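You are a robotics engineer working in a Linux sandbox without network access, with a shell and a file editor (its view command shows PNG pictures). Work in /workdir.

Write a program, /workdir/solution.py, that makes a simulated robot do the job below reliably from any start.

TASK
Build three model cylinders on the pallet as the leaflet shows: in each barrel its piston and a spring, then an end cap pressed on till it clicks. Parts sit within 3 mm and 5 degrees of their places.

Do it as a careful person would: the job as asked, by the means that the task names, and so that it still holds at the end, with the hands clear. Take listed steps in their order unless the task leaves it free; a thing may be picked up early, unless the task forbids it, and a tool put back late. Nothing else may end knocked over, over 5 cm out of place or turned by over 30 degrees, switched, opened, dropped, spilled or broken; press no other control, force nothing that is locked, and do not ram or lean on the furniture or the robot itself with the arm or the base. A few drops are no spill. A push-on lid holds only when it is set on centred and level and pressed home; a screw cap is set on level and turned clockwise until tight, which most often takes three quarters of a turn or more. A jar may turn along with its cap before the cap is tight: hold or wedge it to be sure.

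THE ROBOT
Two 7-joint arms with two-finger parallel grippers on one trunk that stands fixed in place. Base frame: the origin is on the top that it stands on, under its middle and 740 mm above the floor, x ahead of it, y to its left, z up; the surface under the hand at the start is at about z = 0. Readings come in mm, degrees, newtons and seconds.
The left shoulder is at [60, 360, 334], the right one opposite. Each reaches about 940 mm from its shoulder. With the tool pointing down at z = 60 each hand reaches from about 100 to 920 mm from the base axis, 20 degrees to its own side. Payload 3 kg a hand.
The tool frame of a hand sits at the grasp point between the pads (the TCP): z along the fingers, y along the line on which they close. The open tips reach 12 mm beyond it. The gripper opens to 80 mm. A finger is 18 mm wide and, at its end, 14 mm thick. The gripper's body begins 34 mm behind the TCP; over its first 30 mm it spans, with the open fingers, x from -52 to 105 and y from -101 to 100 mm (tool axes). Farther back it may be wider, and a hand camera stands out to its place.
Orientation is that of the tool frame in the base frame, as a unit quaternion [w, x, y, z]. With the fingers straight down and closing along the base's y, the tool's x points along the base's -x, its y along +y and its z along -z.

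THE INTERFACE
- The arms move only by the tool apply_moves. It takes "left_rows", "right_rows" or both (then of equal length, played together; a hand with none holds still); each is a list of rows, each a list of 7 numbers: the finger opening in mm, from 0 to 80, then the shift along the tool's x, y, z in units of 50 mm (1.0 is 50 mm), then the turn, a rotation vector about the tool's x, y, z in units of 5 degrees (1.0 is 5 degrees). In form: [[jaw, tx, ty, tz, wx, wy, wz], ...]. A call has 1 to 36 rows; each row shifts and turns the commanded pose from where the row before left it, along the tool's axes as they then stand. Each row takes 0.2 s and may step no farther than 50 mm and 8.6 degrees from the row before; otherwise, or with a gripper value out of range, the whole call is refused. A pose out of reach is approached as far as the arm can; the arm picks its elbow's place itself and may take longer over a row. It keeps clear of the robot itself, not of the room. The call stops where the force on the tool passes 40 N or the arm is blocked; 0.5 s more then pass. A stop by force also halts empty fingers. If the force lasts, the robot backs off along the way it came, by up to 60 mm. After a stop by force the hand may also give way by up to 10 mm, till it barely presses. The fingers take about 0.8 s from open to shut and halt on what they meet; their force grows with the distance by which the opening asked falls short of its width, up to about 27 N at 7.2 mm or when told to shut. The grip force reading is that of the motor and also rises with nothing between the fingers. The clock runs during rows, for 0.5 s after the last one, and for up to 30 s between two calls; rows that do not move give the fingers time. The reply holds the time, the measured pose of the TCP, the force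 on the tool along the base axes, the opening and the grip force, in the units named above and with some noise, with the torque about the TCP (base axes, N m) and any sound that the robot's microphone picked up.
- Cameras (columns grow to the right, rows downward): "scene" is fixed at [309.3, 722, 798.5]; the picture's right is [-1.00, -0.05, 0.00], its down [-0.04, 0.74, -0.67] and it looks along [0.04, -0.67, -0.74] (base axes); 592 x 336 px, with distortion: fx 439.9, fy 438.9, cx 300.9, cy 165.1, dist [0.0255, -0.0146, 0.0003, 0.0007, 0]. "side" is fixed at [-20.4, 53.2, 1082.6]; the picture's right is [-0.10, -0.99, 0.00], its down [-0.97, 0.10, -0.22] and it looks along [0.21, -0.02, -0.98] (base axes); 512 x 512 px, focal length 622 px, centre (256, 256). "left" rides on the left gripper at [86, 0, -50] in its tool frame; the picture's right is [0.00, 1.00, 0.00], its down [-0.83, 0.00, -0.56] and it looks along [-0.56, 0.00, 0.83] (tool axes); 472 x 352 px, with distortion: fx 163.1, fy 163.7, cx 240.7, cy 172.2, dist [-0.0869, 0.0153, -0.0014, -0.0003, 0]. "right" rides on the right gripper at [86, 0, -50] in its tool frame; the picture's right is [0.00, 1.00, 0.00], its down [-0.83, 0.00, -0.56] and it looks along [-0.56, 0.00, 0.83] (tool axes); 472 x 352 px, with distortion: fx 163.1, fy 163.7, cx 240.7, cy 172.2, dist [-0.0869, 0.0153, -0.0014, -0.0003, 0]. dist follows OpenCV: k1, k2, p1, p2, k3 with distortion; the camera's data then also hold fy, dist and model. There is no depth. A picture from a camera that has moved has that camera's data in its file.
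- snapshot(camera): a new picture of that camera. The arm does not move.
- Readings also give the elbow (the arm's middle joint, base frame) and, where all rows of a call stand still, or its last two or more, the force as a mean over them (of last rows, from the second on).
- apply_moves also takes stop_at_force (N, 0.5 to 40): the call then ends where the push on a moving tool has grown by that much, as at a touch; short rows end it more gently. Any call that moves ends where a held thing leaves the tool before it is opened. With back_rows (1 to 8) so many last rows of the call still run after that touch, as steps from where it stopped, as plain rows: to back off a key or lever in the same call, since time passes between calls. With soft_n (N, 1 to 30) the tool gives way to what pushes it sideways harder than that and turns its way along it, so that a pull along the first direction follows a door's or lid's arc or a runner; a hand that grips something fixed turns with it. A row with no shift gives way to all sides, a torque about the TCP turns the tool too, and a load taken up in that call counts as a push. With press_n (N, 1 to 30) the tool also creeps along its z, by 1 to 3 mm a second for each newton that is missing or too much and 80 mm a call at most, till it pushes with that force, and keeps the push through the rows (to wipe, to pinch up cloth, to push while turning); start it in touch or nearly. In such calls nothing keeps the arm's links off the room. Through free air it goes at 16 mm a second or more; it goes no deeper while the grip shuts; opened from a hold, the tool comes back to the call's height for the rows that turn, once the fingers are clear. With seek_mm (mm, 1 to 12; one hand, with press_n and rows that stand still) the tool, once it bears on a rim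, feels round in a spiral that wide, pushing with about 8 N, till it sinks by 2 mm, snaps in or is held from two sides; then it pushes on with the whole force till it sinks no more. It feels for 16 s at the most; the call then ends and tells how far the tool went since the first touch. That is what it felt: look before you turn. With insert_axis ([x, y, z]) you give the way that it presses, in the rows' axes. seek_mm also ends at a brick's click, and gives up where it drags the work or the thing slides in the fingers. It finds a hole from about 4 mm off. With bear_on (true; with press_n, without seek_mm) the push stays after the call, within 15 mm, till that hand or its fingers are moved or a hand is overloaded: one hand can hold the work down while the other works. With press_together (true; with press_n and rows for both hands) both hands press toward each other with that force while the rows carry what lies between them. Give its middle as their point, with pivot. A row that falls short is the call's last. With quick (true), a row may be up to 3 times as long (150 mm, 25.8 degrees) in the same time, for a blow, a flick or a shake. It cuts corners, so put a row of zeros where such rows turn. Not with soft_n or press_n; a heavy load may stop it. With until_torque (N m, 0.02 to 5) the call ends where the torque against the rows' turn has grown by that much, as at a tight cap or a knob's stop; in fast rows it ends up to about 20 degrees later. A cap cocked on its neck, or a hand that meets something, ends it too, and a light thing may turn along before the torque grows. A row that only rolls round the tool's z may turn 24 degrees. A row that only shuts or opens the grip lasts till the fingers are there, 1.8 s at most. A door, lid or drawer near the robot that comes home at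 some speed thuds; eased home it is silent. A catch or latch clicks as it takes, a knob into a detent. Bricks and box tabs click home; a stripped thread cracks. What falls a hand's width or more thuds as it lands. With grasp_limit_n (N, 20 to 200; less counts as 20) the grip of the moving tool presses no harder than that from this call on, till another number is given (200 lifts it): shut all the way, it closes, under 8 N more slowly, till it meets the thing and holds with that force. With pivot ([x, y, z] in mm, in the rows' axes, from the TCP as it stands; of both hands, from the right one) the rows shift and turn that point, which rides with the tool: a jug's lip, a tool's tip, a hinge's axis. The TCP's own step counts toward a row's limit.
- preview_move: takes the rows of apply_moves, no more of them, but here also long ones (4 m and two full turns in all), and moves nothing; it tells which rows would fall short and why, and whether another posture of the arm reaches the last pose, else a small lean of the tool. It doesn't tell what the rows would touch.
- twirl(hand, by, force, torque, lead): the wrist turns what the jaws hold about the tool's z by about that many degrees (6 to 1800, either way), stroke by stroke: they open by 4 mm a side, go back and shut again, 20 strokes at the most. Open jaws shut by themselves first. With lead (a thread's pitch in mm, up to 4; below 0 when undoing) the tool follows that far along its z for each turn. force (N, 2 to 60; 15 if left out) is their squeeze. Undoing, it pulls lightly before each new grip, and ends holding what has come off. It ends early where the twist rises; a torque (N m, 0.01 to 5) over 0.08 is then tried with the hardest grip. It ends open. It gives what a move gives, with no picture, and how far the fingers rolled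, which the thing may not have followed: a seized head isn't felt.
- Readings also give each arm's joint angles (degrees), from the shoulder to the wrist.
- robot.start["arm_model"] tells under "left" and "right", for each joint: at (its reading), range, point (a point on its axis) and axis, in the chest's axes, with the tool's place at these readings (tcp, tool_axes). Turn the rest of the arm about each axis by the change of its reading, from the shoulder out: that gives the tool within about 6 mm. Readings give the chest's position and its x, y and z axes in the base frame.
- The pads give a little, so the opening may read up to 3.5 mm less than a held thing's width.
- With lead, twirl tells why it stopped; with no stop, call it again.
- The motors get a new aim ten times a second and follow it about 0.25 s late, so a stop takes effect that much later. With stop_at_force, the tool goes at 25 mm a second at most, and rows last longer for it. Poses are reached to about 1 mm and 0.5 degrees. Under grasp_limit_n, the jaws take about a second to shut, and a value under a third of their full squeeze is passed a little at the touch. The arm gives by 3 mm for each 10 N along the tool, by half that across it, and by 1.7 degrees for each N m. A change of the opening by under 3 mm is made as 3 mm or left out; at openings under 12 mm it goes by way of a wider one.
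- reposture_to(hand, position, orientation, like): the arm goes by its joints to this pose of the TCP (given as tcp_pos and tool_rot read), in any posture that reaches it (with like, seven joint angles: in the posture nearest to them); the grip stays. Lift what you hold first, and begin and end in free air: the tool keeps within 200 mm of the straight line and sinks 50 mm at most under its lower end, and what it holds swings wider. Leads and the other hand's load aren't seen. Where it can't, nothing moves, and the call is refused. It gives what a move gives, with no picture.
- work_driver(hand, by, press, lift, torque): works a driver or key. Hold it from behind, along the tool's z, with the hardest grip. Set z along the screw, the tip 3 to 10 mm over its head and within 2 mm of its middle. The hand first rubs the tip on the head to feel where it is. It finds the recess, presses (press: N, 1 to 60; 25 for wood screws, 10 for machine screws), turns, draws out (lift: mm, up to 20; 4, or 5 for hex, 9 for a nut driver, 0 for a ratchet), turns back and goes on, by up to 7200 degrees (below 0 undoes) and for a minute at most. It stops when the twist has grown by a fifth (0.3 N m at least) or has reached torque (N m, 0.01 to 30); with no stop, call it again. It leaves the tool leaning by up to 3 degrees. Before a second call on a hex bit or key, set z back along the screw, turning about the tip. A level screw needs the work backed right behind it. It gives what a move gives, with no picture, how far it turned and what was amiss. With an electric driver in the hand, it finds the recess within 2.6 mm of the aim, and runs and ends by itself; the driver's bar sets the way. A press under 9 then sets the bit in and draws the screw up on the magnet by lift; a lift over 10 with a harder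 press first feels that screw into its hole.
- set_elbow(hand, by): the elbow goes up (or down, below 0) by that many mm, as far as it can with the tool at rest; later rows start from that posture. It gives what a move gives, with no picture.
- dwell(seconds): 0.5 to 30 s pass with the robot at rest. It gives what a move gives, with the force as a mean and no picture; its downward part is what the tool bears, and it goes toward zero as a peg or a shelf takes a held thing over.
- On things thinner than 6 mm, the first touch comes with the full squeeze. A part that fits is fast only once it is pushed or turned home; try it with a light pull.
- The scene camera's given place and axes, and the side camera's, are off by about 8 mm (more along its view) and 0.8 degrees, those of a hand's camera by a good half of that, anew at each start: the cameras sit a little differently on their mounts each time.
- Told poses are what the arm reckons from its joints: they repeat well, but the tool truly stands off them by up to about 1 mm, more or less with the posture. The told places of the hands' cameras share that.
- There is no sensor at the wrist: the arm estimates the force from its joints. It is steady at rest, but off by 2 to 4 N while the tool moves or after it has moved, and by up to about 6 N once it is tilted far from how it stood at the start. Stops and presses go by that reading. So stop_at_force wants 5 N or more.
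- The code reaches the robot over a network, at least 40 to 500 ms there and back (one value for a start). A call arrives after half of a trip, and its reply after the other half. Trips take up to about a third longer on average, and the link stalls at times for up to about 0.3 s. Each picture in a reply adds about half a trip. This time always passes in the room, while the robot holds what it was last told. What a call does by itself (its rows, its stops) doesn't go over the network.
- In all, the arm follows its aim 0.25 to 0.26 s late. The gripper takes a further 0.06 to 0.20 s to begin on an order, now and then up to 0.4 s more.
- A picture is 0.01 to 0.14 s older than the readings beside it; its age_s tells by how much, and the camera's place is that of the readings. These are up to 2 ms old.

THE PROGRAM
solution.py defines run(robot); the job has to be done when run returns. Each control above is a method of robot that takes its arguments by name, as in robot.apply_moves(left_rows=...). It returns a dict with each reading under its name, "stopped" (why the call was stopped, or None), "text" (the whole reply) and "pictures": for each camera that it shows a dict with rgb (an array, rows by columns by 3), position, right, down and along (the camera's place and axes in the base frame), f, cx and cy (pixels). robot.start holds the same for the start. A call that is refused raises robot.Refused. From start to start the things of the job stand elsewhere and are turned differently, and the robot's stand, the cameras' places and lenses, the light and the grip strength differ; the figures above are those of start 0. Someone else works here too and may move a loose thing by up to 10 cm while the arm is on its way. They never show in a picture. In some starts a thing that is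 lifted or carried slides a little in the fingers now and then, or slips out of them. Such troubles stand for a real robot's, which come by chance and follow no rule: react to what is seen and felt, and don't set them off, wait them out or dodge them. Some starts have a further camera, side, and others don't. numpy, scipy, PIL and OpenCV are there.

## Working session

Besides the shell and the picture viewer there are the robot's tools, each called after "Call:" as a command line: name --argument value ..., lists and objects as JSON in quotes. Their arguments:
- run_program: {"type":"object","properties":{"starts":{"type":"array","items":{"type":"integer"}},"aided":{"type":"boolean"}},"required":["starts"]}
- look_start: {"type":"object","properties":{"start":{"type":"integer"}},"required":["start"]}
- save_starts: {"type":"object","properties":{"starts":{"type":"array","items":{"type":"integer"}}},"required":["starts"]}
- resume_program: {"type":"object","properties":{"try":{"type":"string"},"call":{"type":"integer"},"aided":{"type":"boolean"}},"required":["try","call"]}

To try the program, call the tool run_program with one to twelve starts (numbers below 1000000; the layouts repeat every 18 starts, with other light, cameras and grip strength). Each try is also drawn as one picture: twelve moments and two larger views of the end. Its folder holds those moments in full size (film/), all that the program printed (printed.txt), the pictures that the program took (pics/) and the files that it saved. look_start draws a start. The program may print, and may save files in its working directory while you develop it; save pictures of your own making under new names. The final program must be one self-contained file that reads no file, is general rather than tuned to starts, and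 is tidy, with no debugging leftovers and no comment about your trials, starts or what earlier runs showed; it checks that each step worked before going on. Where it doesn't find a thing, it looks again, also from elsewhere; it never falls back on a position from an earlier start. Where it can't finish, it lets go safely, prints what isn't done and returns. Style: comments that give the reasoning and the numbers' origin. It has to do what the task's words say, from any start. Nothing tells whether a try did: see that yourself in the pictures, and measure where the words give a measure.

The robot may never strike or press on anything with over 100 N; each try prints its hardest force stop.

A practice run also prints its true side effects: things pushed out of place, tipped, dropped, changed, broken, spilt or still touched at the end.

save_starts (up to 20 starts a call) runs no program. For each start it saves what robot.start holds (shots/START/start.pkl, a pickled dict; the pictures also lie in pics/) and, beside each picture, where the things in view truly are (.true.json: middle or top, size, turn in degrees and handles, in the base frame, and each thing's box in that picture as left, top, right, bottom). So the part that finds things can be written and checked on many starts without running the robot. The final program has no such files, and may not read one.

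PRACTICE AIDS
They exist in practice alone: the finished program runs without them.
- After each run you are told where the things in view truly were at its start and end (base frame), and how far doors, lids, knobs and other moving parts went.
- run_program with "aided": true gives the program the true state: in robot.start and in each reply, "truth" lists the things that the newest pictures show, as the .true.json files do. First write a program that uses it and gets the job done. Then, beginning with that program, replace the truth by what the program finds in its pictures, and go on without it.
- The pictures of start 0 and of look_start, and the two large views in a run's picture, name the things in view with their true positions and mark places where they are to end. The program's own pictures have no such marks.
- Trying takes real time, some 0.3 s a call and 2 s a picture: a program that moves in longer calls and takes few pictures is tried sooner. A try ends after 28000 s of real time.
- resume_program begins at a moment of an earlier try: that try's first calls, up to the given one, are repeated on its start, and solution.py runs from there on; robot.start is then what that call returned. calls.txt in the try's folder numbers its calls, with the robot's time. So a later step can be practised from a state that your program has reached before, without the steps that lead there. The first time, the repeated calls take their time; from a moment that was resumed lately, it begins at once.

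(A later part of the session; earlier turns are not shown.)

```bash
cd /workdir && cat src/20_vision.py
```

```text
# --------------------------------------------------------------------------
# Pictures
# --------------------------------------------------------------------------
#
# Things are found by their edges, since glare and the hand's own shadow
# change colours a lot. An outline is an array (n, 2, 3) of short strokes,
# each from a point on an edge to another a little way along it.

def blurred(image, sigma):
    return cv2.GaussianBlur(image, (0, 0), sigma)


def sample(image, pixels):
    """The image's values at an array (..., 2) of places between its pixels."""
    places = pixels.reshape(-1, 2).astype(np.float32)
    count = len(places)
    # OpenCV wants a map of under 32767 rows and columns.
    places = np.resize(places, (count // 256 + 1, 256, 2))
    values = cv2.remap(image, places, None, cv2.INTER_LINEAR)
    values = values.reshape(-1, *image.shape[2:])[:count]
    return values.reshape(pixels.shape[:-1] + image.shape[2:])


class View:
    """A picture from a hand's camera.

    The camera sits a few mm and up to a degree off its told place. The arm's
    `lens_fix` holds that error: a shift and a turn in the camera's axes.
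    """

    def __init__(self, picture, arm):
        self.arm, self.tool_pos, self.tool_rot = arm, arm.pos, arm.rot
        self.told_pos = np.array(picture["position"], float)
        self.told_rot = np.array([picture[axis] for axis in ("right", "down", "along")]).T
        self.focal = np.array([picture["f"], picture.get("fy", picture["f"])])
        self.centre = np.array([picture["cx"], picture["cy"]])
        self.dist = np.array(picture.get("dist", np.zeros(5)), float)
        self.rgb = picture["rgb"].astype(np.float32)
        self.usable = np.zeros(self.rgb.shape[:2], np.uint8)
        self.usable[3:-3, 3:-3] = 1
        for low, high in hand_boxes(arm.read("grip_width"))[SEEN_BOXES]:
            corners = np.array(list(product(*zip(low, high))))
            self.mask(corners @ self.tool_rot.T + self.tool_pos)

    def camera(self, fix=None):
        fix = self.arm.lens_fix if fix is None else fix
        return self.told_pos + self.told_rot @ fix[:3], self.told_rot @ turn_by(fix[3:])

    @property
    def eye(self):
        return self.camera()[0]

    def project(self, points, fix=None):
        """The pixels of points (..., 3); those behind the camera land outside."""
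        eye, rot = self.camera(fix)
        x, y, depth = np.moveaxis((points - eye) @ rot, -1, 0)
        # Beyond the picture's corners the lens formula folds back on itself.
        depth = np.maximum(depth, np.hypot(x, y) / 2.6 + 1e-6)
        x, y = x / depth, y / depth
        k1, k2, p1, p2, k3 = self.dist
        r2 = x * x + y * y
        gain = 1 + r2 * (k1 + r2 * (k2 + r2 * k3)) + 2 * (p1 * y + p2 * x)
        return np.stack([x * gain + p2 * r2, y * gain + p1 * r2], -1) * self.focal + self.centre

    def on_plane(self, pixels, height):
        """Where the rays of pixels (n, 2) meet a level plane."""
        eye, rot = self.camera()
        ideal = (pixels - self.centre) / self.focal
        ideal = cv2.undistortPoints(ideal[:, None], np.eye(3), self.dist)[:, 0]
        rays = np.c_[ideal, np.ones(len(ideal))] @ rot.T
        return eye + rays * (height - eye[2]) / np.minimum(rays[:, 2:], -1e-3)

    def mask(self, corners):
        """Leave out the part of the picture that a convex thing hides."""
        # The lens bends straight edges, so points along them are needed too.
        points = np.linspace(corners[:, None], corners, 12).reshape(-1, 3)
        hull = cv2.convexHull(self.project(points).round().astype(np.int32))
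        cv2.fillConvexPoly(self.usable, hull, 0)

    def without(self, points):
        """A twin of this view in which a convex thing is masked."""
        twin = copy(self)
        twin.usable = self.usable.copy()
        twin.mask(points)
        return twin

    def repeats(self, old):
        """Whether both were taken from one place. Poses repeat to about 3 mm and 1 degree."""
        return (self.arm is old.arm and np.linalg.norm(self.tool_pos - old.tool_pos) < 8
                and np.linalg.norm(turn_of(self.tool_rot @ old.tool_rot.T)) < 3)

    def since(self, old):
        """A twin of this view without the edges that the old one has as well."""
        pixels = np.indices(self.usable.shape)[::-1].reshape(2, -1).T
        then = sample(old.grain, old.project(self.on_plane(pixels, PALLET_TOP / 2)))
        shared = ((self.grain * then.reshape(self.grain.shape)).sum(2)
                  / ((self.grain ** 2).sum(2) + 1e-6))
        twin = copy(self)
        twin.grain, twin.soft = self.grain * np.clip(1 - shared, 0, 1)[..., None], {}
        return twin

    def shows(self, pixels):
        return sample(self.usable, pixels) > 0

    @cached_property
    def grain(self):
        """Per pixel, how clear an edge is there and twice its direction, as a vector.

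        Dividing by the contrast nearby makes faint and strong edges count
        alike, and keeps sharp what the lens has blurred.
        """
        tone = blurred(np.log(self.rgb + 30), 0.6)
        dx, dy = (cv2.Sobel(tone, -1, *order, scale=1 / 8) for order in ((1, 0), (0, 1)))
        xx, yy, xy = ((a * b).sum(2) for a, b in ((dx, dx), (dy, dy), (dx, dy)))
        noise = 12 * np.median(xx + yy) + 0.02 ** 2
        return np.dstack([xx - yy, 2 * xy]) / (blurred(xx + yy, 2) + noise)[..., None]

    def agreement(self, strokes, shifts, blur):
        """For each shift of the outline: its summed edge score, and the strokes in sight."""
        along = unit(np.diff(self.project(strokes), axis=1)[:, 0] + 1e-9)
        wanted = -np.c_[along[:, 0] ** 2 - along[:, 1] ** 2, 2 * along[:, 0] * along[:, 1]]
        pixels = self.project(strokes[:, 0] + shifts[:, None])
        if blur not in self.soft:
            self.soft[blur] = blurred(self.grain, blur)
        shown = self.shows(pixels)
        return ((sample(self.soft[blur], pixels) * wanted).sum(2) * shown).sum(1), shown.sum(1)

    @cached_property
    def soft(self):
        return {}

    @cached_property
    def smooth(self):
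        return blurred(self.rgb, 0.6)

    def edges(self, strokes, reach):
        """For strokes in pixels: the normal, the way along it to an edge, and a weight."""
        start, along = strokes[:, 0], unit(strokes[:, 1] - strokes[:, 0] + 1e-9)
        normal = along[:, ::-1] * [1, -1]
        steps = np.arange(-reach - 1, reach + 1.01, 0.5)
        across = start[:, None] + steps[:, None] * normal[:, None]
        profile = sum(sample(self.smooth, across + aside * along[:, None])
                      for aside in (-1, 0, 1)) / 3
        slope = np.linalg.norm(profile[:, 2:] - profile[:, :-2], axis=2)
        before, here, after, steps = slope[:, :-2], slope[:, 1:-1], slope[:, 2:], steps[2:-2]
        # A near edge wins over one that is twice as strong but far.
        merit = ((here >= before) & (here > after)) * np.sqrt(here) * np.exp(-(steps / reach) ** 2)
        best = np.arange(len(start)), merit.argmax(1)
        bend = np.minimum(before - 2 * here + after, -1e-6)
        way = (steps + 0.25 * (before - after) / bend)[best]
        # Sensor noise gives slopes of up to about 3 grey levels a pixel.
        weight = np.clip((here[best] - 3) / 10, 0, 1) * (merit[best] > 0)
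        weight *= self.shows(start) & self.shows(start + way[:, None] * normal)
        return normal, np.where(weight > 0, way, 0), weight


def best_shift(views, outline_for, shifts, blur):
    """(score, shift) for the shift that lays an outline best on the pictures' edges."""
    total, count = sum((np.array(view.agreement(outline_for(view), shifts, blur))
                        for view in views), np.zeros((2, len(shifts))))
    # A few strokes alone, at a picture's border, can agree by chance.
    scores = total / (count + 15)
    return scores.max(), shifts[scores.argmax()]


def refine(views, pixels_for, spread, reaches):
    """The parameters that put outlines on edges, and the share of strokes that fit.

    `pixels_for(view, parameters)` gives the strokes in pixels. The parameters
    start at zero, and `spread` tells how far each is expected to be off.
    """
    spread = np.asarray(spread, float)
    scaled = np.zeros(len(spread))
    for reach in reaches:
        rates, ways, weights, shown = [], [], [], 0
        for view in views:
            strokes = pixels_for(view, scaled * spread)
            normal, way, weight = view.edges(strokes, reach)
            nudged = [pixels_for(view, (scaled + nudge) * spread)[:, 0] - strokes[:, 0]
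                      for nudge in 0.01 * np.eye(len(spread))]
            rates.append((nudged * normal).sum(2).T / 0.01)
            ways.append(way)
            weights.append(weight)
            shown += view.shows(strokes[:, 0]).sum()
        rates, ways, weights = (np.concatenate(each) for each in (rates, ways, weights))
        step = np.zeros(len(spread))
        for _ in range(5):
            # Neighbouring strokes err together, so each counts as good to 1 px only.
            trust = weights / (1 + ((ways - rates @ step) / (reach / 4)) ** 2)
            step = np.linalg.solve((rates.T * trust) @ rates + np.eye(len(spread)),
                                   rates.T @ (trust * ways) - scaled)
        scaled += step
    fitting = (np.abs(ways - rates @ step) < 0.8) & (weights > 0.2)
    return scaled * spread, fitting.sum() / max(shown, 1)


def line_strokes(start, end, spacing):
    start, end = np.array(start, float), np.array(end, float)
    points = lattice(start, end - start, spacing=spacing)
    return np.stack([points, points + 0.5 * unit(end - start)], 1)


def ring_strokes(part, radius, height, count):
    points, out = part.ring(radius, height, count)
    return np.stack([points, points + 0.5 * np.cross(part.axis, out)], 1)


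def square(half, step):
    """Level shifts of up to `half` in x and y."""
    steps = np.arange(-half, half + step / 2, step)
    return np.array(list(product(steps, steps, [0.0])))


# --------------------------------------------------------------------------
# Finding the pallet and the leaflet
# --------------------------------------------------------------------------

def pallet_outline():
    """The edges of the pallet's top in its own frame: sides, strip and pockets."""
    x, y = PALLET_HALF
    lines = [((side * x, -62), (side * x, 62)) for side in (-1, 1)]
    lines += [((-38, side * y), (38, side * y)) for side in (-1, 1)]
    lines += [((edge, -21), (edge, 21)) for edge in STRIP_X]
    strokes = [line_strokes((*a, PALLET_TOP), (*b, PALLET_TOP), 4) for a, b in lines]
    for x, y in POCKETS:
        pocket = Part("cap", np.array([x, y, PALLET_TOP]))
        strokes.append(ring_strokes(pocket, POCKET_RADIUS, 0, 32))
    return np.vstack(strokes)


def strips(view):
    """A pallet Frame for each way to read an orange bar in the picture as its strip."""
    red, green, blue = np.moveaxis(view.smooth + 1, 2, 0)
    table = np.median((view.smooth + 1)[view.usable > 0], axis=0)
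    orange = ((green / red < 0.78 * table[1] / table[0]) & (green / red > 0.3)
              & (blue / green < 0.9 * table[2] / table[1]) & (red > 50) & (view.usable > 0))
    count, labels = cv2.connectedComponents(orange.astype(np.uint8))
    for label in range(1, count):
        pixels = np.argwhere(labels == label)[:, ::-1]
        if len(pixels) > 25:
            points = view.on_plane(pixels, PALLET_TOP)[:, :2].astype(np.float32)
            middle, sides, angle = cv2.minAreaRect(points)
            if 38 < max(sides) < 60 and min(sides) < 16:
                for yaw in angle + 90 * (sides[0] > sides[1]) + np.array([0, 180]):
                    origin = flat(middle) - turn_by(UP * yaw) @ [np.mean(STRIP_X), 0, 0]
                    yield Frame(origin, wrapped(yaw))


def align(views, outline, frame, half, step, turns, blur):
    """(score, Frame) for the best place of an outline near the given one."""
    tried = []
    for yaw in frame.yaw + np.array(turns):
        strokes = Frame(frame.origin, yaw).place(outline)
        score, shift = best_shift(views, lambda _: strokes, square(half, step), blur)
        tried.append((score, Frame(frame.origin + shift, yaw)))
    return max(tried, key=first)


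def find_pallet(views):
    """The pallet's Frame to a few mm, or None. The leaflet shows strips too,
    but no pallet's edges stand round them."""
    outline = pallet_outline()[::2]
    tried = [align([view], outline, frame, 6, 2, range(-6, 7, 3), 1.0)
             for view in views for frame in strips(view)]
    tried.sort(key=first, reverse=True)
    good = [frame for score, frame in tried if score > 0.5 * tried[0][0]]
    if not good or tried[0][0] < 0.3:
        return None
    alike = [frame for frame in good if np.linalg.norm(frame.origin - good[0].origin) < 30]
    return Frame(np.mean([frame.origin for frame in alike], 0), good[0].yaw)


def fit_camera(views, pallet):
    """(lens_fix, pallet Frame, share of edges that fit) from views of the pallet.

    The pallet stays put while the hand turns and tilts round it, so what
    moves from picture to picture is the camera's error.
    """
    outline = pallet_outline()

    def moved(by):
        return Frame(pallet.origin + [*by[6:8], 0], pallet.yaw + by[8])

    # Each picture is first matched alone, since at the start they disagree
    # by more than the distance between neighbouring edges. A camera that is
    # off along its view makes the pallet seem higher or lower in all of them.
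    tried = [[align([view], outline[::2], Frame(pallet.origin + rise * UP, pallet.yaw),
                    30, 3, (-3, 0, 3), 2.0) for view in views]
             for rise in range(-30, 31, 5)]
    matches = max(tried, key=lambda matches: sum(map(first, matches)))
    start = least_squares(
        lambda by: np.concatenate([by[:6] / [5, 5, 10, 0.5, 0.5, 0.5] * 3] + [
            (view.project(moved(by).place(outline[::8, 0]), by[:6])
             - view.project(match.place(outline[::8, 0]))).ravel()
            for view, (_, match) in zip(views, matches)]),
        np.zeros(9), loss="soft_l1", f_scale=2).x

    def pixels_for(view, by):
        return view.project(moved(start + by).place(outline), (start + by)[:6])

    by, share = refine(views, pixels_for, [8, 8, 8, 1, 1, 1, 10, 10, 3], (7, 5, 3.5, 2.5, 2, 2))
    return (start + by)[:6], moved(start + by), share


def find_leaflet(views):
    """The leaflet's Frame: first the line of its front edge, then its place along it."""
    front = line_strokes((0, -LEAFLET_HALF, 0), (0, LEAFLET_HALF, 0), 14)
    slopes = [line_strokes((0, y, 0), LEAFLET_RIDGE * 0.6 + (0, y, 0), 10)
              for y in (-LEAFLET_HALF, LEAFLET_HALF)]
    # The printed face begins 3 mm behind the board's foremost corner.
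    outline = np.vstack([front, *slopes]) + [3, 0, 0]
    across = line_strokes((0, -450, 0), (0, 450, 0), 14)
    # The table's own rear edge lies farther off than 660 mm.
    forward = np.arange(300, 660, 3)[:, None] * [1.0, 0, 0]
< truncated lines 317-434 >
...sed by a colour that is the part's and not the table's."""
    colour = tint(views, part)
    if colour is None:
        return 0.0
    telling = min(off_colour(np.zeros(3), part.kind), 0.35)
    return outline_score(views, part, 0) + telling - off_colour(colour, part.kind)


def identify(views, spot, kinds, axes_for):
    """(merit, Part) for the likeliest of the kinds at rest within 15 mm of the spot."""
    views = [view for view in views if view.shows(view.project(spot + 10 * UP))]
    best = (0.0, None)
    for shape in dict.fromkeys(SHAPE_OF[kind] for kind in kinds if views):
        alike = [kind for kind in kinds if SHAPE_OF[kind] is shape]
        tried = []
        for axis in axes_for(shape):
            part = Part(alike[0], spot, axis).resting_at(spot)
            score, shift = best_shift(views, lambda view: part_outline(part, view.eye, 4),
                                      square(15, 2), 0.8)
            tried.append((score, part.foot + shift, axis))
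        score, foot, axis = max(tried, key=first)
        colour = tint(views, Part(alike[0], foot, axis)) if score > best[0] else None
        for kind in alike * (colour is not None):
            merit = score - off_colour(colour, kind)
            if merit > best[0]:
                best = (merit, Part(kind, foot, axis))
    return best


def busy_spots(views, room):
    """Places on the free table where nearly every picture shows edges.

    A thing covers its own place from all sides, and others from some only.
    """
    across = np.arange(-810, 810, 3.0)
    places = np.stack(np.meshgrid(np.arange(-40, 660, 3.0), across, 8.0), -1)[:, :, 0]
    seen = []
    for view in views:
        pixels = view.project(places)
        busy = sample(blurred(np.linalg.norm(view.grain, axis=2), 2.5), pixels)
        seen.append(np.where(view.shows(pixels), busy, np.inf))
    count = np.isfinite(seen).sum(0)
    fused = np.take_along_axis(np.sort(seen, axis=0), count[None] // 4, 0)[0]
    fused = blurred(np.where(count > 0, fused, 0).astype(np.float32), 1.5)
    # The table's sides, 480 mm off or more, are busy all along.
    sides = across[(np.median(fused, axis=1) > 0.25) & (np.abs(across) > 470)]
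    fused[(across < sides[sides < 0].max(initial=-810) + 12)
          | (across > sides[sides > 0].min(initial=810) - 12)] = 0
    peaks = places[(fused == ndimage.maximum_filter(fused, 9)) & (fused > 0.25)]
    return [flat(spot) for spot in peaks if room.is_table(spot)]


def pallet_spots(pallet):
    """Places where a dropped part may rest: the pallet's top, plate and pockets."""
    top = lattice((-42, -66, PALLET_TOP), (84, 0, 0), (0, 132, 0), spacing=30)
    ledges = lattice((-40, -88, PLATE_TOP), (80, 0, 0), (0, 176, 0), spacing=30)
    pockets = [(*pocket, SEAT[BARREL]) for pocket in POCKETS]
    return pallet.place(np.vstack([top, ledges[np.abs(ledges[:, 1]) > 80], pockets]))


def mask_fixed(views, room):
    for view in views:
        view.mask(room.leaflet.place(LEAFLET_CORNERS))
        for part in room.built():
            view.mask(part.hull()[::3])


def past_pallet(view, part, room):
    """The view without the pallet's top, if that may hide some of the part."""
    if part.highest > PALLET_TOP:
        return view
    # A fortieth more takes in the blur of its edges, which would draw the part's outline.
    return view.without(room.pallet.place(PALLET_CORNERS[:4] * [1.025, 1.025, 1]))


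class Scan:
    """Pictures of the whole table, in which the loose parts are sought.

    The pallet's own edges can pass for almost any part that lies on or beside
    it. So such readings rest on `fresh` edges only, which the first pictures
    from the same places lack.
    """

    def __init__(self, views, room):
        mask_fixed(views, room)
        self.views, self.room = views, room
        self.fresh = [view.since(old) for view in views for old in room.first_views
                      if view.repeats(old)]

    def nearest_views(self, point):
        showing = [view for view in self.views if view.shows(view.project(point))]
        return sorted(showing, key=lambda view: np.linalg.norm(view.eye - point))[:6]

    def bears_out(self, part):
        return part.standing and part.lowest < 5 or outline_score(self.fresh, part, 1) > NEW

    def table_places(self, views):
        views = [view.without(self.room.pallet.place(PALLET_CORNERS)) for view in views]
        return [(spot, views) for spot in busy_spots(views, self.room)]

    def likely(self, places, kinds, axes_for, least):
        room = self.room

        def is_open(point, berth):
            return all(np.linalg.norm(point - part.middle) > berth
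                       for part in room.loose + room.built())

        readings = [(*identify(views, spot, kinds, axes_for), views)
                    for spot, views in places if is_open(spot + 10 * UP, 24)]
        for merit, part, views in sorted(readings, key=first, reverse=True):
            if (merit > least and part.kind in room.missing() and is_open(part.middle, 18)
                    and (part.lowest > 5 or room.is_table(part.middle))):
                yield fit_part(views, part, resting_spread(part))

    def candidates(self):
        """Readings of the parts that `room.loose` lacks, while the caller fills it.

        First come those that clearly stand on the table, then those that have
        fallen or are on the pallet, then the faint ones.
        """
        room, on_table = self.room, self.table_places(self.views)
        # At first all kinds are tried, lest a part be taken for one that's missing.
        yield from self.likely(on_table, list(SHAPE_OF), lambda _: [UP], FOUND)
        if room.missing() and self.fresh:
            places = self.table_places(self.fresh)
            places += [(spot, self.fresh) for spot in pallet_spots(room.pallet)]
            yield from self.likely(places, list(room.missing()), resting_axes, WORTH_A_LOOK)
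        yield from self.likely(on_table, list(room.missing()), lambda _: [UP], WORTH_A_LOOK)


def all_axes():
    """Directions all round, about 15 degrees apart."""
    heights = np.linspace(-1, 1, 180)
    turns = np.arange(180) * np.pi * (3 - np.sqrt(5))     # the golden angle
    across = np.sqrt(1 - heights ** 2)
    return np.c_[across * np.cos(turns), across * np.sin(turns), heights]


def tones_round(view, middle, radii):
    """Log brightness on level circles, as an array (radius, direction)."""
    pixels = view.project(middle + np.multiply.outer(radii, COMPASS))
    return np.log(sample(view.smooth, pixels).mean(-1) + 10)


def is_inverted(views, part):
    """Whether a barrel shows no bore, or a cap its spigot, 10 to 15 mm off the axis.

    Across that band a cap's tone varies by 0.03 on top and 0.11 underneath,
    a barrel's by over 0.4 on top and by under 0.13 underneath.
    """
    top = part.middle + UP * part.height / 2
    tones = np.hstack([tones_round(view, top, np.arange(10.5, 15.1, 0.5)) for view in views])
    relief = np.median(np.ptp(tones, axis=0))
    return relief > 0.06 if part.shape is CAP else relief < 0.27 and part.shape is BARREL


def groove_depth(views, barrel):
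    """How dark a lying barrel is 27 mm from its foot: 0.03 or more at its groove, else 0."""
    heights = np.arange(24.25, 29.8, 0.25)[:, None, None]
    tones = []
    for view in views:
        points, out = barrel.ring(18, 0, 32)
        facing = points[out @ unit(view.eye - barrel.middle) > 0.6]
        pixels = view.project(facing + heights * barrel.axis)
        tones.append(np.log(sample(view.rgb, pixels).mean(-1) + 10))
    tones = np.hstack(tones)
    return np.median(np.minimum(tones[:-12], tones[12:]) - tones[6:-6], axis=1).max()


def shoulder_lead(views, cap):
    """How far a lying cap's blue outline is shifted toward its top at its
    sides, against its middle. The spigot makes that 1.25 mm."""
    view = min(views, key=lambda view: abs(unit(view.eye - cap.middle) @ cap.axis))
    along = np.arange(-10, 10.1, 0.25)
    across = np.outer([-15, -8, 8, 15], unit(np.cross(cap.axis, view.eye - cap.middle)))
    pixels = view.project(cap.middle + across[:, None] + np.outer(along, cap.axis))
    blueness = np.log(sample(view.rgb, pixels) + 10) @ [-1, 0, 1]
    inside = np.clip((blueness - blueness.min()) / (np.ptp(blueness) + 1e-6) - 0.2, 1e-6, 0.4)
    return (inside @ along / inside.sum(1)) @ [0.5, -0.5, -0.5, 0.5]


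def right_way_round(views, part):
    """A lying barrel or cap has nearly the same outline either way round,
    so its groove or its spigot has to tell."""
    twin = Part(part.kind, part.foot + part.height * part.axis, -part.axis)
    mark = groove_depth if part.shape is BARREL else shoulder_lead
    return max((part, twin), key=lambda part: mark(views, part))


def spring_axis(views, middle):
    """The way that a lying spring points. Its outline is square, so its stripes have to tell."""
    patch = (middle + 6 * UP + square(4, 0.5)).reshape(17, 17, 3)
    slopes = np.hstack([np.gradient(sample(view.rgb, view.project(patch)).sum(2))
                        for view in views]).reshape(2, -1)
    return flat(np.linalg.eigh(slopes @ slopes.T)[1][:, 1])


def recognise(views, guess, room, is_credible):
    """The part that close pictures show near the guess, in any attitude; or None."""
    def best_among(axes, levels, spread_for):
        spot = flat(guess.middle)
        shifts = np.vstack([square(12, 2) + UP * level for level in levels])
        tried = []
        for axis in axes:
            part = Part(guess.kind, spot, axis).resting_at(spot)
            score, shift = best_shift(views, lambda view: part_outline(part, view.eye, 4),
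                                      shifts, 2.0)
            tried.append((score, part.moved(np.eye(3), shift)))
        tried.sort(key=first, reverse=True)
        fits = [fit_part(views, part, spread_for(part)) for _, part in tried[:8]]
        return max(((close_merit(views, part) * is_credible(part), part) for part in fits),
                   key=first)

    views = [view for view in views if not is_behind(room.robot, guess, view.eye)] or views
    mask_fixed(views, room)
    merit, part = best_among(resting_axes(guess.shape), [guess.lowest], resting_spread)
    others = room.obstacles(but=[guess])
    if (np.linalg.norm(others[:, :3] - guess.middle, axis=1) - others[:, 3]).min() < 30:
        # It may lean on something. With that much freedom, the fit has to be clearly better.
        levels = SEAT[BARREL] * (guess.lowest > 30) + np.array([0, 7, 14])
        free_merit, free = best_among(all_axes(), levels, lambda _: [3, 3, 3, 10, 10, 10])
        if free_merit > merit + 0.15:
            merit, part = free_merit, free
    if merit < CONFIRMED:
        return None
    axis = part.axis
    views = [view for view in views if view.shows(view.project(part.middle))] or views
    if part.shape is SPRING:
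        axis = UP if abs(axis[2]) > 0.7 else spring_axis(views, part.middle)
    elif part.lying and part.shape is not PISTON:
        return right_way_round(views, part)
    elif not part.lying and part.standing == is_inverted(views, part):
        axis = -axis
    return Part(part.kind, part.middle - axis * part.height / 2, axis)


def sight_part(views, part):
    """The part as close pictures show it, or None if it isn't in the last one.

    If it has moved, the earlier pictures are out of date.
    """
    score, shift = best_shift(views[-1:], lambda view: part_outline(part, view.eye, 1.5),
                              square(10, 1), 1.0)
    part = part.moved(np.eye(3), shift)
    if score < STILL_THERE and close_merit(views[-1:], part) < CONFIRMED:
        return None
    current = views[-1:] if np.linalg.norm(shift) > 2.5 else views
    return fit_part(current, part, resting_spread(part))


def sight_held(view, held):
    """The held part in the tool frame, as the picture shows it.

    One picture can't tell a shift toward the camera's side from one along
    the fingers, so a slide is taken to be downward, as weight would make it.
    The pads centre the part; what it seems off between them is the camera's
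    error, which is kept, because it is in the sighting of the target too.
    """
    part = held.moved(view.tool_rot, view.tool_pos)
    drops = np.arange(-8, 12.1, 0.5)[:, None] * -UP
    score, shift = best_shift([view], lambda _: part_outline(part, view.eye, 1.5), drops, 1.0)
    axes = np.array([np.cross(view.tool_rot[:, 1], UP), view.tool_rot[:, 1], UP]).T
    # A rim in the background can beat the part's own by up to 0.1.
    slid = part.moved(np.eye(3), shift * (score > outline_score([view], part, 1) + 0.12))
    # The fit itself scatters by up to 4 degrees and 1.5 mm; less isn't believed.
    seen = fit_part([view], slid, [0.05, 1, 2, 0, 3, 0], axes)
    if seen.axis @ part.axis > np.cos(np.radians(4)):
        moved = fit_part([view], slid, [0.05, 1, 2, 0, 0, 0], axes).foot - part.foot
        seen = part.moved(np.eye(3), moved if abs(moved[2]) > 1.5 else flat(moved))
    return seen.moved(view.tool_rot.T, -view.tool_rot.T @ view.tool_pos)


def sight_pocket(view, site, built):
    """The middle of the site's pocket, from the pallet's edges that nothing hides."""
    for part in built:
        view = view.without(part.hull()[::3])
    pallet = view.arm.pallet
    middle, outline = pallet.place([*site.offset, 0]), pallet_outline() - flat(site.offset)

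    def pixels_for(view, by):
        return view.project(Frame(middle + by[:3], pallet.yaw + by[3]).place(outline))

    return middle + flat(refine([view], pixels_for, [2, 2, 1, 0.5], (3, 2, 2))[0])


def seated_score(view, part):
    """The edge score of the uppermost rims. A spring's are too much like the
    bore's, so for it this tells how bright its top coil is against both sides."""
    if part.shape is SPRING:
        tones = tones_round(view, part.foot + 16.4 * UP, np.arange(5.75, 10.8, 0.25))
        ridges = tones[3:-3] - np.maximum(tones[:-6], tones[6:])
        return np.percentile(ridges.max(0), 70)
    rims = [ring_strokes(part, radius, height, 24) for radius, height in part.shape.rims
            if height > part.height - 2]
    return best_shift([view], lambda _: np.vstack(rims), square(2, 0.5), 0.8)[0]


def shows_seated(view, part):
    """Whether the part's top is seen where it belongs, from above."""
    return seated_score(view, part) > SEATED[part.shape]


def spring_offset(view, barrel):
    """The way from the barrel's axis to the spring's, whose top coil shows as a bright ring."""
    top = flat((sight_part([view], barrel) or barrel).foot) + (SEAT[SPRING] + 16.4) * UP

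    def merit(shift):
        inside, coil, outside = tones_round(view, top + shift, np.array([6.85, 7.6, 8.35]))
        # A clear ring scores 0.1 or more. A fainter one must not draw the result far out.
        return np.maximum(coil - np.maximum(inside, outside), 0).mean() - 0.01 * shift @ shift

    return max(square(2.5, 0.25), key=merit)
```

```bash
cd /workdir && cat src/50_job.py
```

```text
# --------------------------------------------------------------------------
# The job
# --------------------------------------------------------------------------

# Places of the camera for a look over one arm's half of the table: x, y to
# the arm's side, and yaw to that side. The overview is taken from 360 mm,
# which keeps the fingers above the leaflet while its place is unknown.
OVERVIEW = ((385, 380, 0), (330, 190, -15), (330, 10, -20))
SWEEP = ((385, 420, 0), (290, 440, 15), (260, 520, 65), (260, 230, -30), (385, 220, 0),
         (385, 20, -10), (220, 50, -25), (230, 60, -80))
SECOND_SWEEP = ((430, 560, 20), (200, 560, 50), (330, 330, 0), (440, 290, -20),
                (300, 130, -10), (230, 200, -90), (170, 0, -45))
# Views round a point: yaw, pitch, and the camera's way back from it and over it.
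ROUND_VIEWS = ((0, 0, 60, 150), (-60, 0, 50, 130), (-35, 28, 15, 160), (0, 30, 10, 170),
               (60, 0, 50, 130), (35, -10, 60, 130), (0, 0, 40, 110))
# Beside the robot's body there is room only beyond the point, looking back.
BACKWARD_VIEWS = [(turn, *view) for view in ((40, -55, 130), (30, -70, 175))
                  for turn in range(-75, 76, 25)]

# Parts go in if they are within 1.5 mm. After a miss, the places round about
# are tried, first toward and away from the camera, where sight is least sure.
PECKS = ((0, 0), (-1.5, 0), (1.5, 0), (0, 1.5), (0, -1.5), (-3, 0), (3, 0))

# A part takes 2 steps, or 4 if it has to be set down between. Each fall adds
# 4, or up to 20 where the part is hard to get at; this allows three such.
STEPS_PER_PART = 64


def sweep_poses(arm, places, height):
    return [aimed((x, y * arm.side, height), yaw * arm.side, 15) for x, y, yaw in places]


def view_poses(arm, point, views, heading):
    poses = []
    for turn, pitch, back, height in views:
        yaw = heading + turn * arm.side
        poses.append(aimed(point + turn_by(UP * yaw) @ [-back, 0, height], yaw, pitch))
    return poses


def poses_round(arm, point):
    return view_poses(arm, point, ROUND_VIEWS, arm.azimuth(point) * 0.7)


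class Job:

    def __init__(self, robot):
        self.robot = robot
        self.arms = [Arm(robot, "left"), Arm(robot, "right")]
        self.room = Room(self.arms)
        self.pilot = Pilot(self.arms, self.room)
        self.planner = Planner(self.arms, self.room)
        self.aim = None             # (arm, pose) of the step under way
        self.unfound = Counter()    # what the last search didn't find
        self.begun = False          # whether any part has been reached for
        self.fruitless = 0          # times in a row that there was nothing to take

    # ---- looking

    def survey(self):
        """Find the pallet and the leaflet, learn how the cameras sit, find the parts."""
        for arm in self.arms:
            arm.follow([self.room.risen(arm.pose, 370)])
        views = []
        for places in (OVERVIEW, SWEEP, SECOND_SWEEP):
            for arm in self.pilot.in_turn():
                views += self.pilot.pictures(arm, sweep_poses(arm, places, 360))
            pallet, leaflet = find_pallet(views), find_leaflet(views)
            if pallet and leaflet:
                break
        else:
            raise Trouble("the pallet or the leaflet is not to be found")
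        self.room.furnish(pallet, leaflet)
        for arm in self.pilot.in_turn():
            self.calibrate(arm, pallet)
        middle = np.mean([arm.pallet.origin for arm in self.arms], axis=0)
        self.room.furnish(Frame(middle, self.arms[0].pallet.yaw), find_leaflet(views) or leaflet)
        self.search()

    def calibrate(self, arm, pallet):
        """Picture the pallet from several sides, till the pictures agree."""
        for higher in (0, 20, 40):
            top = pallet.origin + (PALLET_TOP + higher) * UP
            views = self.pilot.pictures(arm, poses_round(arm, top))
            if len(views) >= 4:
                lens_fix, seen, share = fit_camera(views, pallet)
                # A good fit puts over nine tenths of the edges in place.
                if share > 0.75:
                    arm.lens_fix, arm.pallet = lens_fix, seen
                    return
        raise Trouble(f"the {arm.name} hand's camera doesn't make out the pallet")

    def search(self):
        """Find the loose parts anew; from more places if some aren't found at first."""
        room, views, known = self.room, [], self.room.loose
        for places, height in ((SWEEP, 290), (SECOND_SWEEP, 290 - 20 * self.fruitless)):
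            for arm in self.pilot.in_turn():
                views += self.pilot.pictures(arm, sweep_poses(arm, places, height))
            room.first_views = room.first_views or list(views)
            room.loose, scan, doubts = [], Scan(views, room), 0
            for part in scan.candidates():
                if self.is_as_expected(part, known):
                    room.loose.append(part)
                elif doubts < 4:
                    doubts += not self.examine(part, scan)
            known, self.unfound = known + room.loose, room.missing()
            if not self.unfound:
                return

    def is_as_expected(self, part, known):
        """Whether the part stands where it stood, or the work hasn't begun."""
        return part.standing and part.lowest < 5 and (not self.begun or any(
            other.kind == part.kind and other.standing
            and np.linalg.norm(other.foot - part.foot) < 6 for other in known))

    def examine(self, guess, scan=None):
        """Look at a place from close by and all round; note the part if it is there.

        Where the hand has no room for that, the scan's pictures have to do.
        """
        self.room.loose.append(guess)
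        views, point = [], guess.middle + 10 * UP
        for arm in self.pilot.in_turn():
            for poses in (poses_round(arm, point), poses_round(arm, point + 50 * UP),
                          view_poses(arm, point, BACKWARD_VIEWS, bearing(point))):
                if len(views) < 4:
                    views += self.pilot.pictures(arm, poses)
            if len(views) >= 3:
                break
        else:
            views += scan.nearest_views(guess.middle) if scan else []
        part = views and recognise(views, guess, self.room, scan.bears_out if scan else bool)
        self.room.loose[-1:] = [part] if part else []
        return bool(part)

    # ---- taking

    def fetch(self, site):
        """Take a part of the kind that the site wants."""
        if self.fruitless or self.room.missing() - self.unfound:
            self.search()
        self.fruitless += 1
        for grasps in self.planner.grasp_groups(site):
            for arm in dict.fromkeys(grasp.arm for grasp in grasps):
                self.fruitless = 0
                self.pilot.use(arm)
                for _, part, pose in [grasp for grasp in grasps if grasp.arm is arm][:6]:
                    arm.jaw = opening(part, pose)
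                    if self.pilot.way(arm, pose.backed(70), pose, self.room.risen(pose, 150)):
                        self.aim = arm, pose
                        self.pick(arm, part, pose)
                        if not arm.held:
                            self.planner.failed.append(self.aim)
                        return
                    self.planner.failed.append((arm, pose))
        if self.fruitless > 2:
            self.fruitless = 0
            raise Trouble("it is not to be found, or lies where no hand fits")
        self.pilot.recover()

    def track(self, arm, part, views, within):
        """Look at the part again; False if it has moved too far for the plan to hold."""
        view = past_pallet(arm.look(), part, self.room)
        # From less than 26 degrees over the table, the camera can't tell distances.
        if self.room.hides(part, view.eye) or unit(view.eye - part.middle)[2] < 0.44:
            return True
        views.append(view)
        seen = sight_part(views, part)
        if seen is None:
            self.room.loose.remove(part)
            return False
        steady = np.linalg.norm(seen.middle - part.middle) < within and seen.axis @ part.axis > 0.99
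        part.foot, part.axis = seen.foot, seen.axis
        return steady

    def pick(self, arm, part, pose):
        """Take the part, looking at it from above, from close by and between the fingers."""
        def aim():
            return pose.shifted(part.middle - expected)

        self.begun = True
        views, expected = [], part.middle
        self.pilot.overhead(arm, part.middle, pose, (75, 110, 150, 190))
        if not self.track(arm, part, views, 4):
            return
        # The tips stop 8 mm over the part before they go round it.
        over = part.highest + 8 + tip_depth(pose.pitch) - pose.pos[2]
        over /= np.cos(np.radians(pose.pitch))
        self.pilot.reach(arm, aim().backed(70), aim().backed(over))
        if self.track(arm, part, views, 2.5):
            free = arm.slide([aim().pos - arm.pos], 3, stop_at_force=TOUCH)
            # Beside the robot's body the arm may stop a little short, which still leaves a hold.
            if np.linalg.norm(aim().pos - arm.pos) > (6 if free else 3):
                raise Hindered
            if self.track(arm, part, views, 2.5):
                self.room.loose.remove(part)
                arm.open_to(0)
                if arm.grips(part.shape) or part.lying and not arm.is_empty:
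                    arm.take(part)
                else:
                    arm.open_to(opening(part, pose) + 4)
        arm.follow([arm.pose.backed(70)], step=25)

    # ---- putting

    def release(self, arm, shape):
        arm.held = None
        arm.open_to(max(letting_go(shape), arm.read("grip_width") + 10))
        arm.follow([arm.pose.backed(60)], step=20)

    def put_down(self, arm, site):
        """Set the held part down where it can be taken in a better way."""
        for pose, resting in islice(self.planner.set_downs(arm, site), 16):
            above = pose.shifted(40 * UP)
            if self.pilot.way(arm, above, pose, pose.backed(60), self.room.risen(pose, 150)):
                self.aim = arm, pose
                # The last 14 mm are felt, in case the part has slid down in the fingers.
                self.pilot.reach(arm, above, pose.shifted(14 * UP))
                arm.slide([(pose.pos[2] - 1 - arm.pos[2]) * UP], 2, stop_at_force=TOUCH)
                self.release(arm, resting.shape)
                return self.examine(resting)
            self.planner.failed.append((arm, pose))
        raise Hindered

    def stance(self, arm, site, pitch):
        """A pose at the site that the hand has a way to, or None."""
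        for pose in self.planner.insertions(arm, site, pitch):
            if self.pilot.way(arm, pose.at_height(150), pose):
                self.aim = arm, pose
                return pose
            self.planner.failed.append((arm, pose))
        return None

    def any_stance(self, site):
        for arm in self.pilot.in_turn():
            pose = self.stance(arm, site, 0.0)
            if pose:
                return arm, pose
        raise Hindered

    def sight_seat(self, arm, site, pose):
        """The wanted part where it belongs, as seen from above; None if the barrel is gone."""
        part = site.seated(arm.pallet)
        self.pilot.overhead(arm, part.foot, pose, (150, 190))
        view = arm.look()
        arm.held = sight_held(view, arm.held)
        if not site.parts:
            part.foot[:2] = sight_pocket(view, site, self.room.built())[:2]
            return part
        barrel = sight_part([view], site.parts[0])
        # A barrel has 1.3 mm of play in its pocket.
        if barrel is None or np.linalg.norm(flat(barrel.foot - part.foot)) > 4.5:
            site.parts.clear()
            return None
        part.foot[:2] = barrel.foot[:2]
        return part

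    def insert(self, arm, site):
        """Put the held part in at the site; False if it is still in the hand."""
        if arm.held.kind != site.wanted or arm.holds_askew or abs(arm.upright_pitch) > 16:
            return False
        pose = self.stance(arm, site, arm.upright_pitch)
        seated = pose and self.sight_seat(arm, site, pose)
        if not seated:
            return False
        entry = max([PALLET_TOP] + [part.highest for part in site.parts])

        def hovering(aside, gap):
            foot = flat(seated.foot) + turn_by(UP * pose.yaw) @ [*aside, entry + gap]
            return arm.placing(foot, pose.yaw, arm.upright_pitch)

        self.pilot.reach(arm, hovering((0, 0), 25), hovering((0, 0), 10))
        for aside in PECKS:
            arm.held = sight_held(arm.look(), arm.held)
            if abs(arm.upright_pitch - pose.pitch) > 12:
                break
            if abs(arm.upright_pitch - arm.pose.pitch) > 2:
                arm.follow([hovering(aside, 10)], step=10)
            arm.line_up(hovering(aside, 6).pos)
            if self.lower(arm, seated, entry):
                site.parts.append(seated)
                self.release(arm, seated.shape)
                self.check(arm, site, pose)
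                return True
            arm.slide([(hovering(aside, 10).pos[2] - arm.pos[2]) * UP], 8)
        self.planner.failed.append((arm, pose))
        return False

    @staticmethod
    def lower(arm, seated, entry):
        """Lower the held part toward its seat; False if it stops short."""
        # A cap is only set on here: it is let go 1 mm over its catch.
        goal = RIM if seated.shape is CAP else seated.foot[2] - 1
        if seated.shape is not BARREL:
            # The fingertips stay over the barrel's rim, and the part falls the rest.
            tips = arm.pos[2] - tip_depth(arm.pose.pitch)
            goal = max(goal, arm.carried().foot[2] - (tips - RIM - 1))
        for force in (TOUCH, FIRM):
            arm.slide([(goal - arm.carried().foot[2]) * UP], 2, stop_at_force=force)
            foot = arm.carried().foot[2]
            # A miss stops at least 4 mm short, on a pocket's edge.
            if foot - max(goal, seated.foot[2]) < 3:
                return True
            if foot > entry - 5:
                break
        return False

    def shows(self, arm, site, pose, part):
        """Whether the part is seen in its seat. Glare may hide it from one height."""
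        for heights in ((115, 150), (145, 180)):
            self.pilot.overhead(arm, part.foot, pose, heights)
            view = arm.look()
            if shows_seated(view, part):
                if part.shape is SPRING:
                    site.spring_off = spring_offset(view, site.parts[0])
                return True
        return False

    def check(self, arm, site, pose):
        """The part that was felt to go in must be seen there, or found nowhere else."""
        if not self.shows(arm, site, pose, site.parts[-1]):
            part = site.parts.pop()
            self.search()
            if part.kind in self.unfound:
                site.parts.append(part)

    def seek_dropped(self, site):
        """Search for a part that fell. If it's nowhere else, it may have fallen in."""
        self.pilot.recover()
        self.search()
        if site.wanted in self.unfound:
            arm, pose = self.any_stance(site)
            part = site.seated(arm.pallet)
            if self.shows(arm, site, pose, part):
                site.parts.append(part)

    # ---- closing

    def sight_cap(self, arm, site, pose):
        """The middle of the pocket, and the way from there to the cap's axis."""
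        cap = site.parts[-1]
        self.pilot.overhead(arm, cap.foot, pose, (115, 150))
        view = arm.look()
        pocket = sight_pocket(view, site, self.room.built())
        return pocket, flat((sight_part([view], cap) or cap).foot - pocket)

    def grip_cap(self, arm, point, yaw):
        """Grip a cap on its barrel by the upper half; False if there is none.

        The fingertips then stand 5 mm over the barrel's rim, which leaves room
        for the cap's way home and for the pads' give.
        """
        pose = Pose(flat(point) + (RIM + 18) * UP, yaw, 0.0)
        arm.jaw = letting_go(CAP)
        self.pilot.reach(arm, pose.shifted(30 * UP), pose)
        arm.line_up(pose.pos)
        arm.open_to(0)
        return arm.grips(CAP)

    def has_clicked(self):
        """Whether more catches have been heard to take than caps are known to be home."""
        return sum(arm.snaps for arm in self.arms) > sum(site.clicked for site in self.room.sites)

    def press(self, arm):
        """Press the gripped cap home; True if it has clicked."""
        # Under load the arm also gives outward, by a quarter of its give along the tool.
        push = -UP - 0.25 * unit(flat(arm.pos - arm.shoulder))
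        commanded = arm.pos
        # The catch takes about 15 N, which is 8 mm of command with the cap's own 2 mm.
        # A tightly folded arm is twice as stiff, so the first push stays under that.
        for depth in (7, 3, 3, 3):
            pressed = arm.slide([push * depth], 2, stop_at_force=35)
            commanded = commanded + push * depth if pressed else arm.pos
            if not pressed or self.has_clicked() or arm.read("force")[2] > 32:
                break
        arm.slide([arm.pos - commanded], 2)
        return self.has_clicked()

    def centre(self, arm, site, pose):
        """Let go of the closed cylinder, and see to it that its spring stands mid-pocket.

        Else the barrel's play there (1.3 mm), the piston's in the barrel (0.7)
        and the spring's on the rod (1.8) may add up to more than the 3 mm allowed.
        """
        for _ in range(4):
            let_go_at = arm.pos
            self.release(arm, CAP)
            _, off = self.sight_cap(arm, site, pose)
            # This is known to 0.5 mm, so 1.3 leaves three times that to spare.
            if np.linalg.norm(off + site.spring_off) < 1.3:
                return
            # Shut where they were opened, the fingers don't shift the cylinder.
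            if self.grip_cap(arm, let_go_at, pose.yaw):
                # The barrel takes up two fifths of the spring's offset, which is within its play.
                shift = np.clip(off + 0.4 * site.spring_off, -1.3, 1.3)
                with suppress(Hindered):
                    # The lift is half of the pocket's depth.
                    arm.line_up(arm.pos - shift, lift=3)
        self.release(arm, CAP)

    def close(self, site):
        """Press the cap till it clicks."""
        arm, pose = self.any_stance(site)
        pocket, _ = self.sight_cap(arm, site, pose)
        if not self.grip_cap(arm, pocket, pose.yaw):
            site.parts.pop()
        elif self.press(arm):
            site.clicked = True
            return self.centre(arm, site, pose)
        else:
            self.planner.failed.append(self.aim)
        return self.release(arm, CAP)

    # ---- one step, and all of them

    def advance(self, site):
        """Do the next thing that the site needs."""
        holder = next((arm for arm in self.arms if arm.held), None)
        try:
            if holder:
                if not self.insert(holder, site):
                    self.put_down(holder, site)
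            elif len(site.parts) == len(site.kinds):
                self.close(site)
            else:
                self.fetch(site)
        except Lost:
            self.seek_dropped(site)

    def attempt(self, step, *arguments):
        """Do a step. If a move fails, note the pose, get clear and return False."""
        self.aim = None
        try:
            step(*arguments)
            return True
        except (Hindered, self.robot.Refused):
            if self.aim:
                self.planner.failed.append(self.aim)
            with suppress(Hindered, Lost, self.robot.Refused):
                self.pilot.recover()
            return False

    def build(self):
        """Work layer by layer, as the leaflet's steps do."""
        if not any(self.attempt(self.survey) for _ in range(3)):
            raise Trouble("the arms can't get round the table")
        waiting, steps = list(self.room.sites), Counter()
        while waiting:
            site = min(waiting, key=lambda site: site.layer)
            steps[site, site.layer] += 1
            try:
                if steps[site, site.layer] > STEPS_PER_PART:
                    raise Trouble("all tries failed")
                self.attempt(self.advance, site)
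            except Trouble as trouble:
                print(f"Giving up on the {site.wanted} for the {site.kinds[0]}: {trouble}.")
                waiting.remove(site)
            if site.clicked:
                waiting.remove(site)

    def let_go(self, arm):
        """Set down what the hand still holds: on a free spot, else right below."""
        with suppress(Lost):
            if arm.held and not self.attempt(self.put_down, arm, self.room.sites[0]) and arm.held:
                arm.slide([-arm.carried().lowest * UP], 5, stop_at_force=TOUCH)
                self.attempt(self.release, arm, arm.held.shape)

    def finish(self):
        for arm in self.arms:
            self.let_go(arm)
        for arm in self.arms:
            self.attempt(self.pilot.park, arm)
        for site in self.room.sites:
            if not site.clicked:
                print(f"Not done: the cylinder with the {site.kinds[0]},",
                      f"from its {site.wanted} on.")


def run(robot):
    job = Job(robot)
    try:
        job.build()
    except Trouble as trouble:
        print(f"Stopping: {trouble}.")
    job.finish()
```

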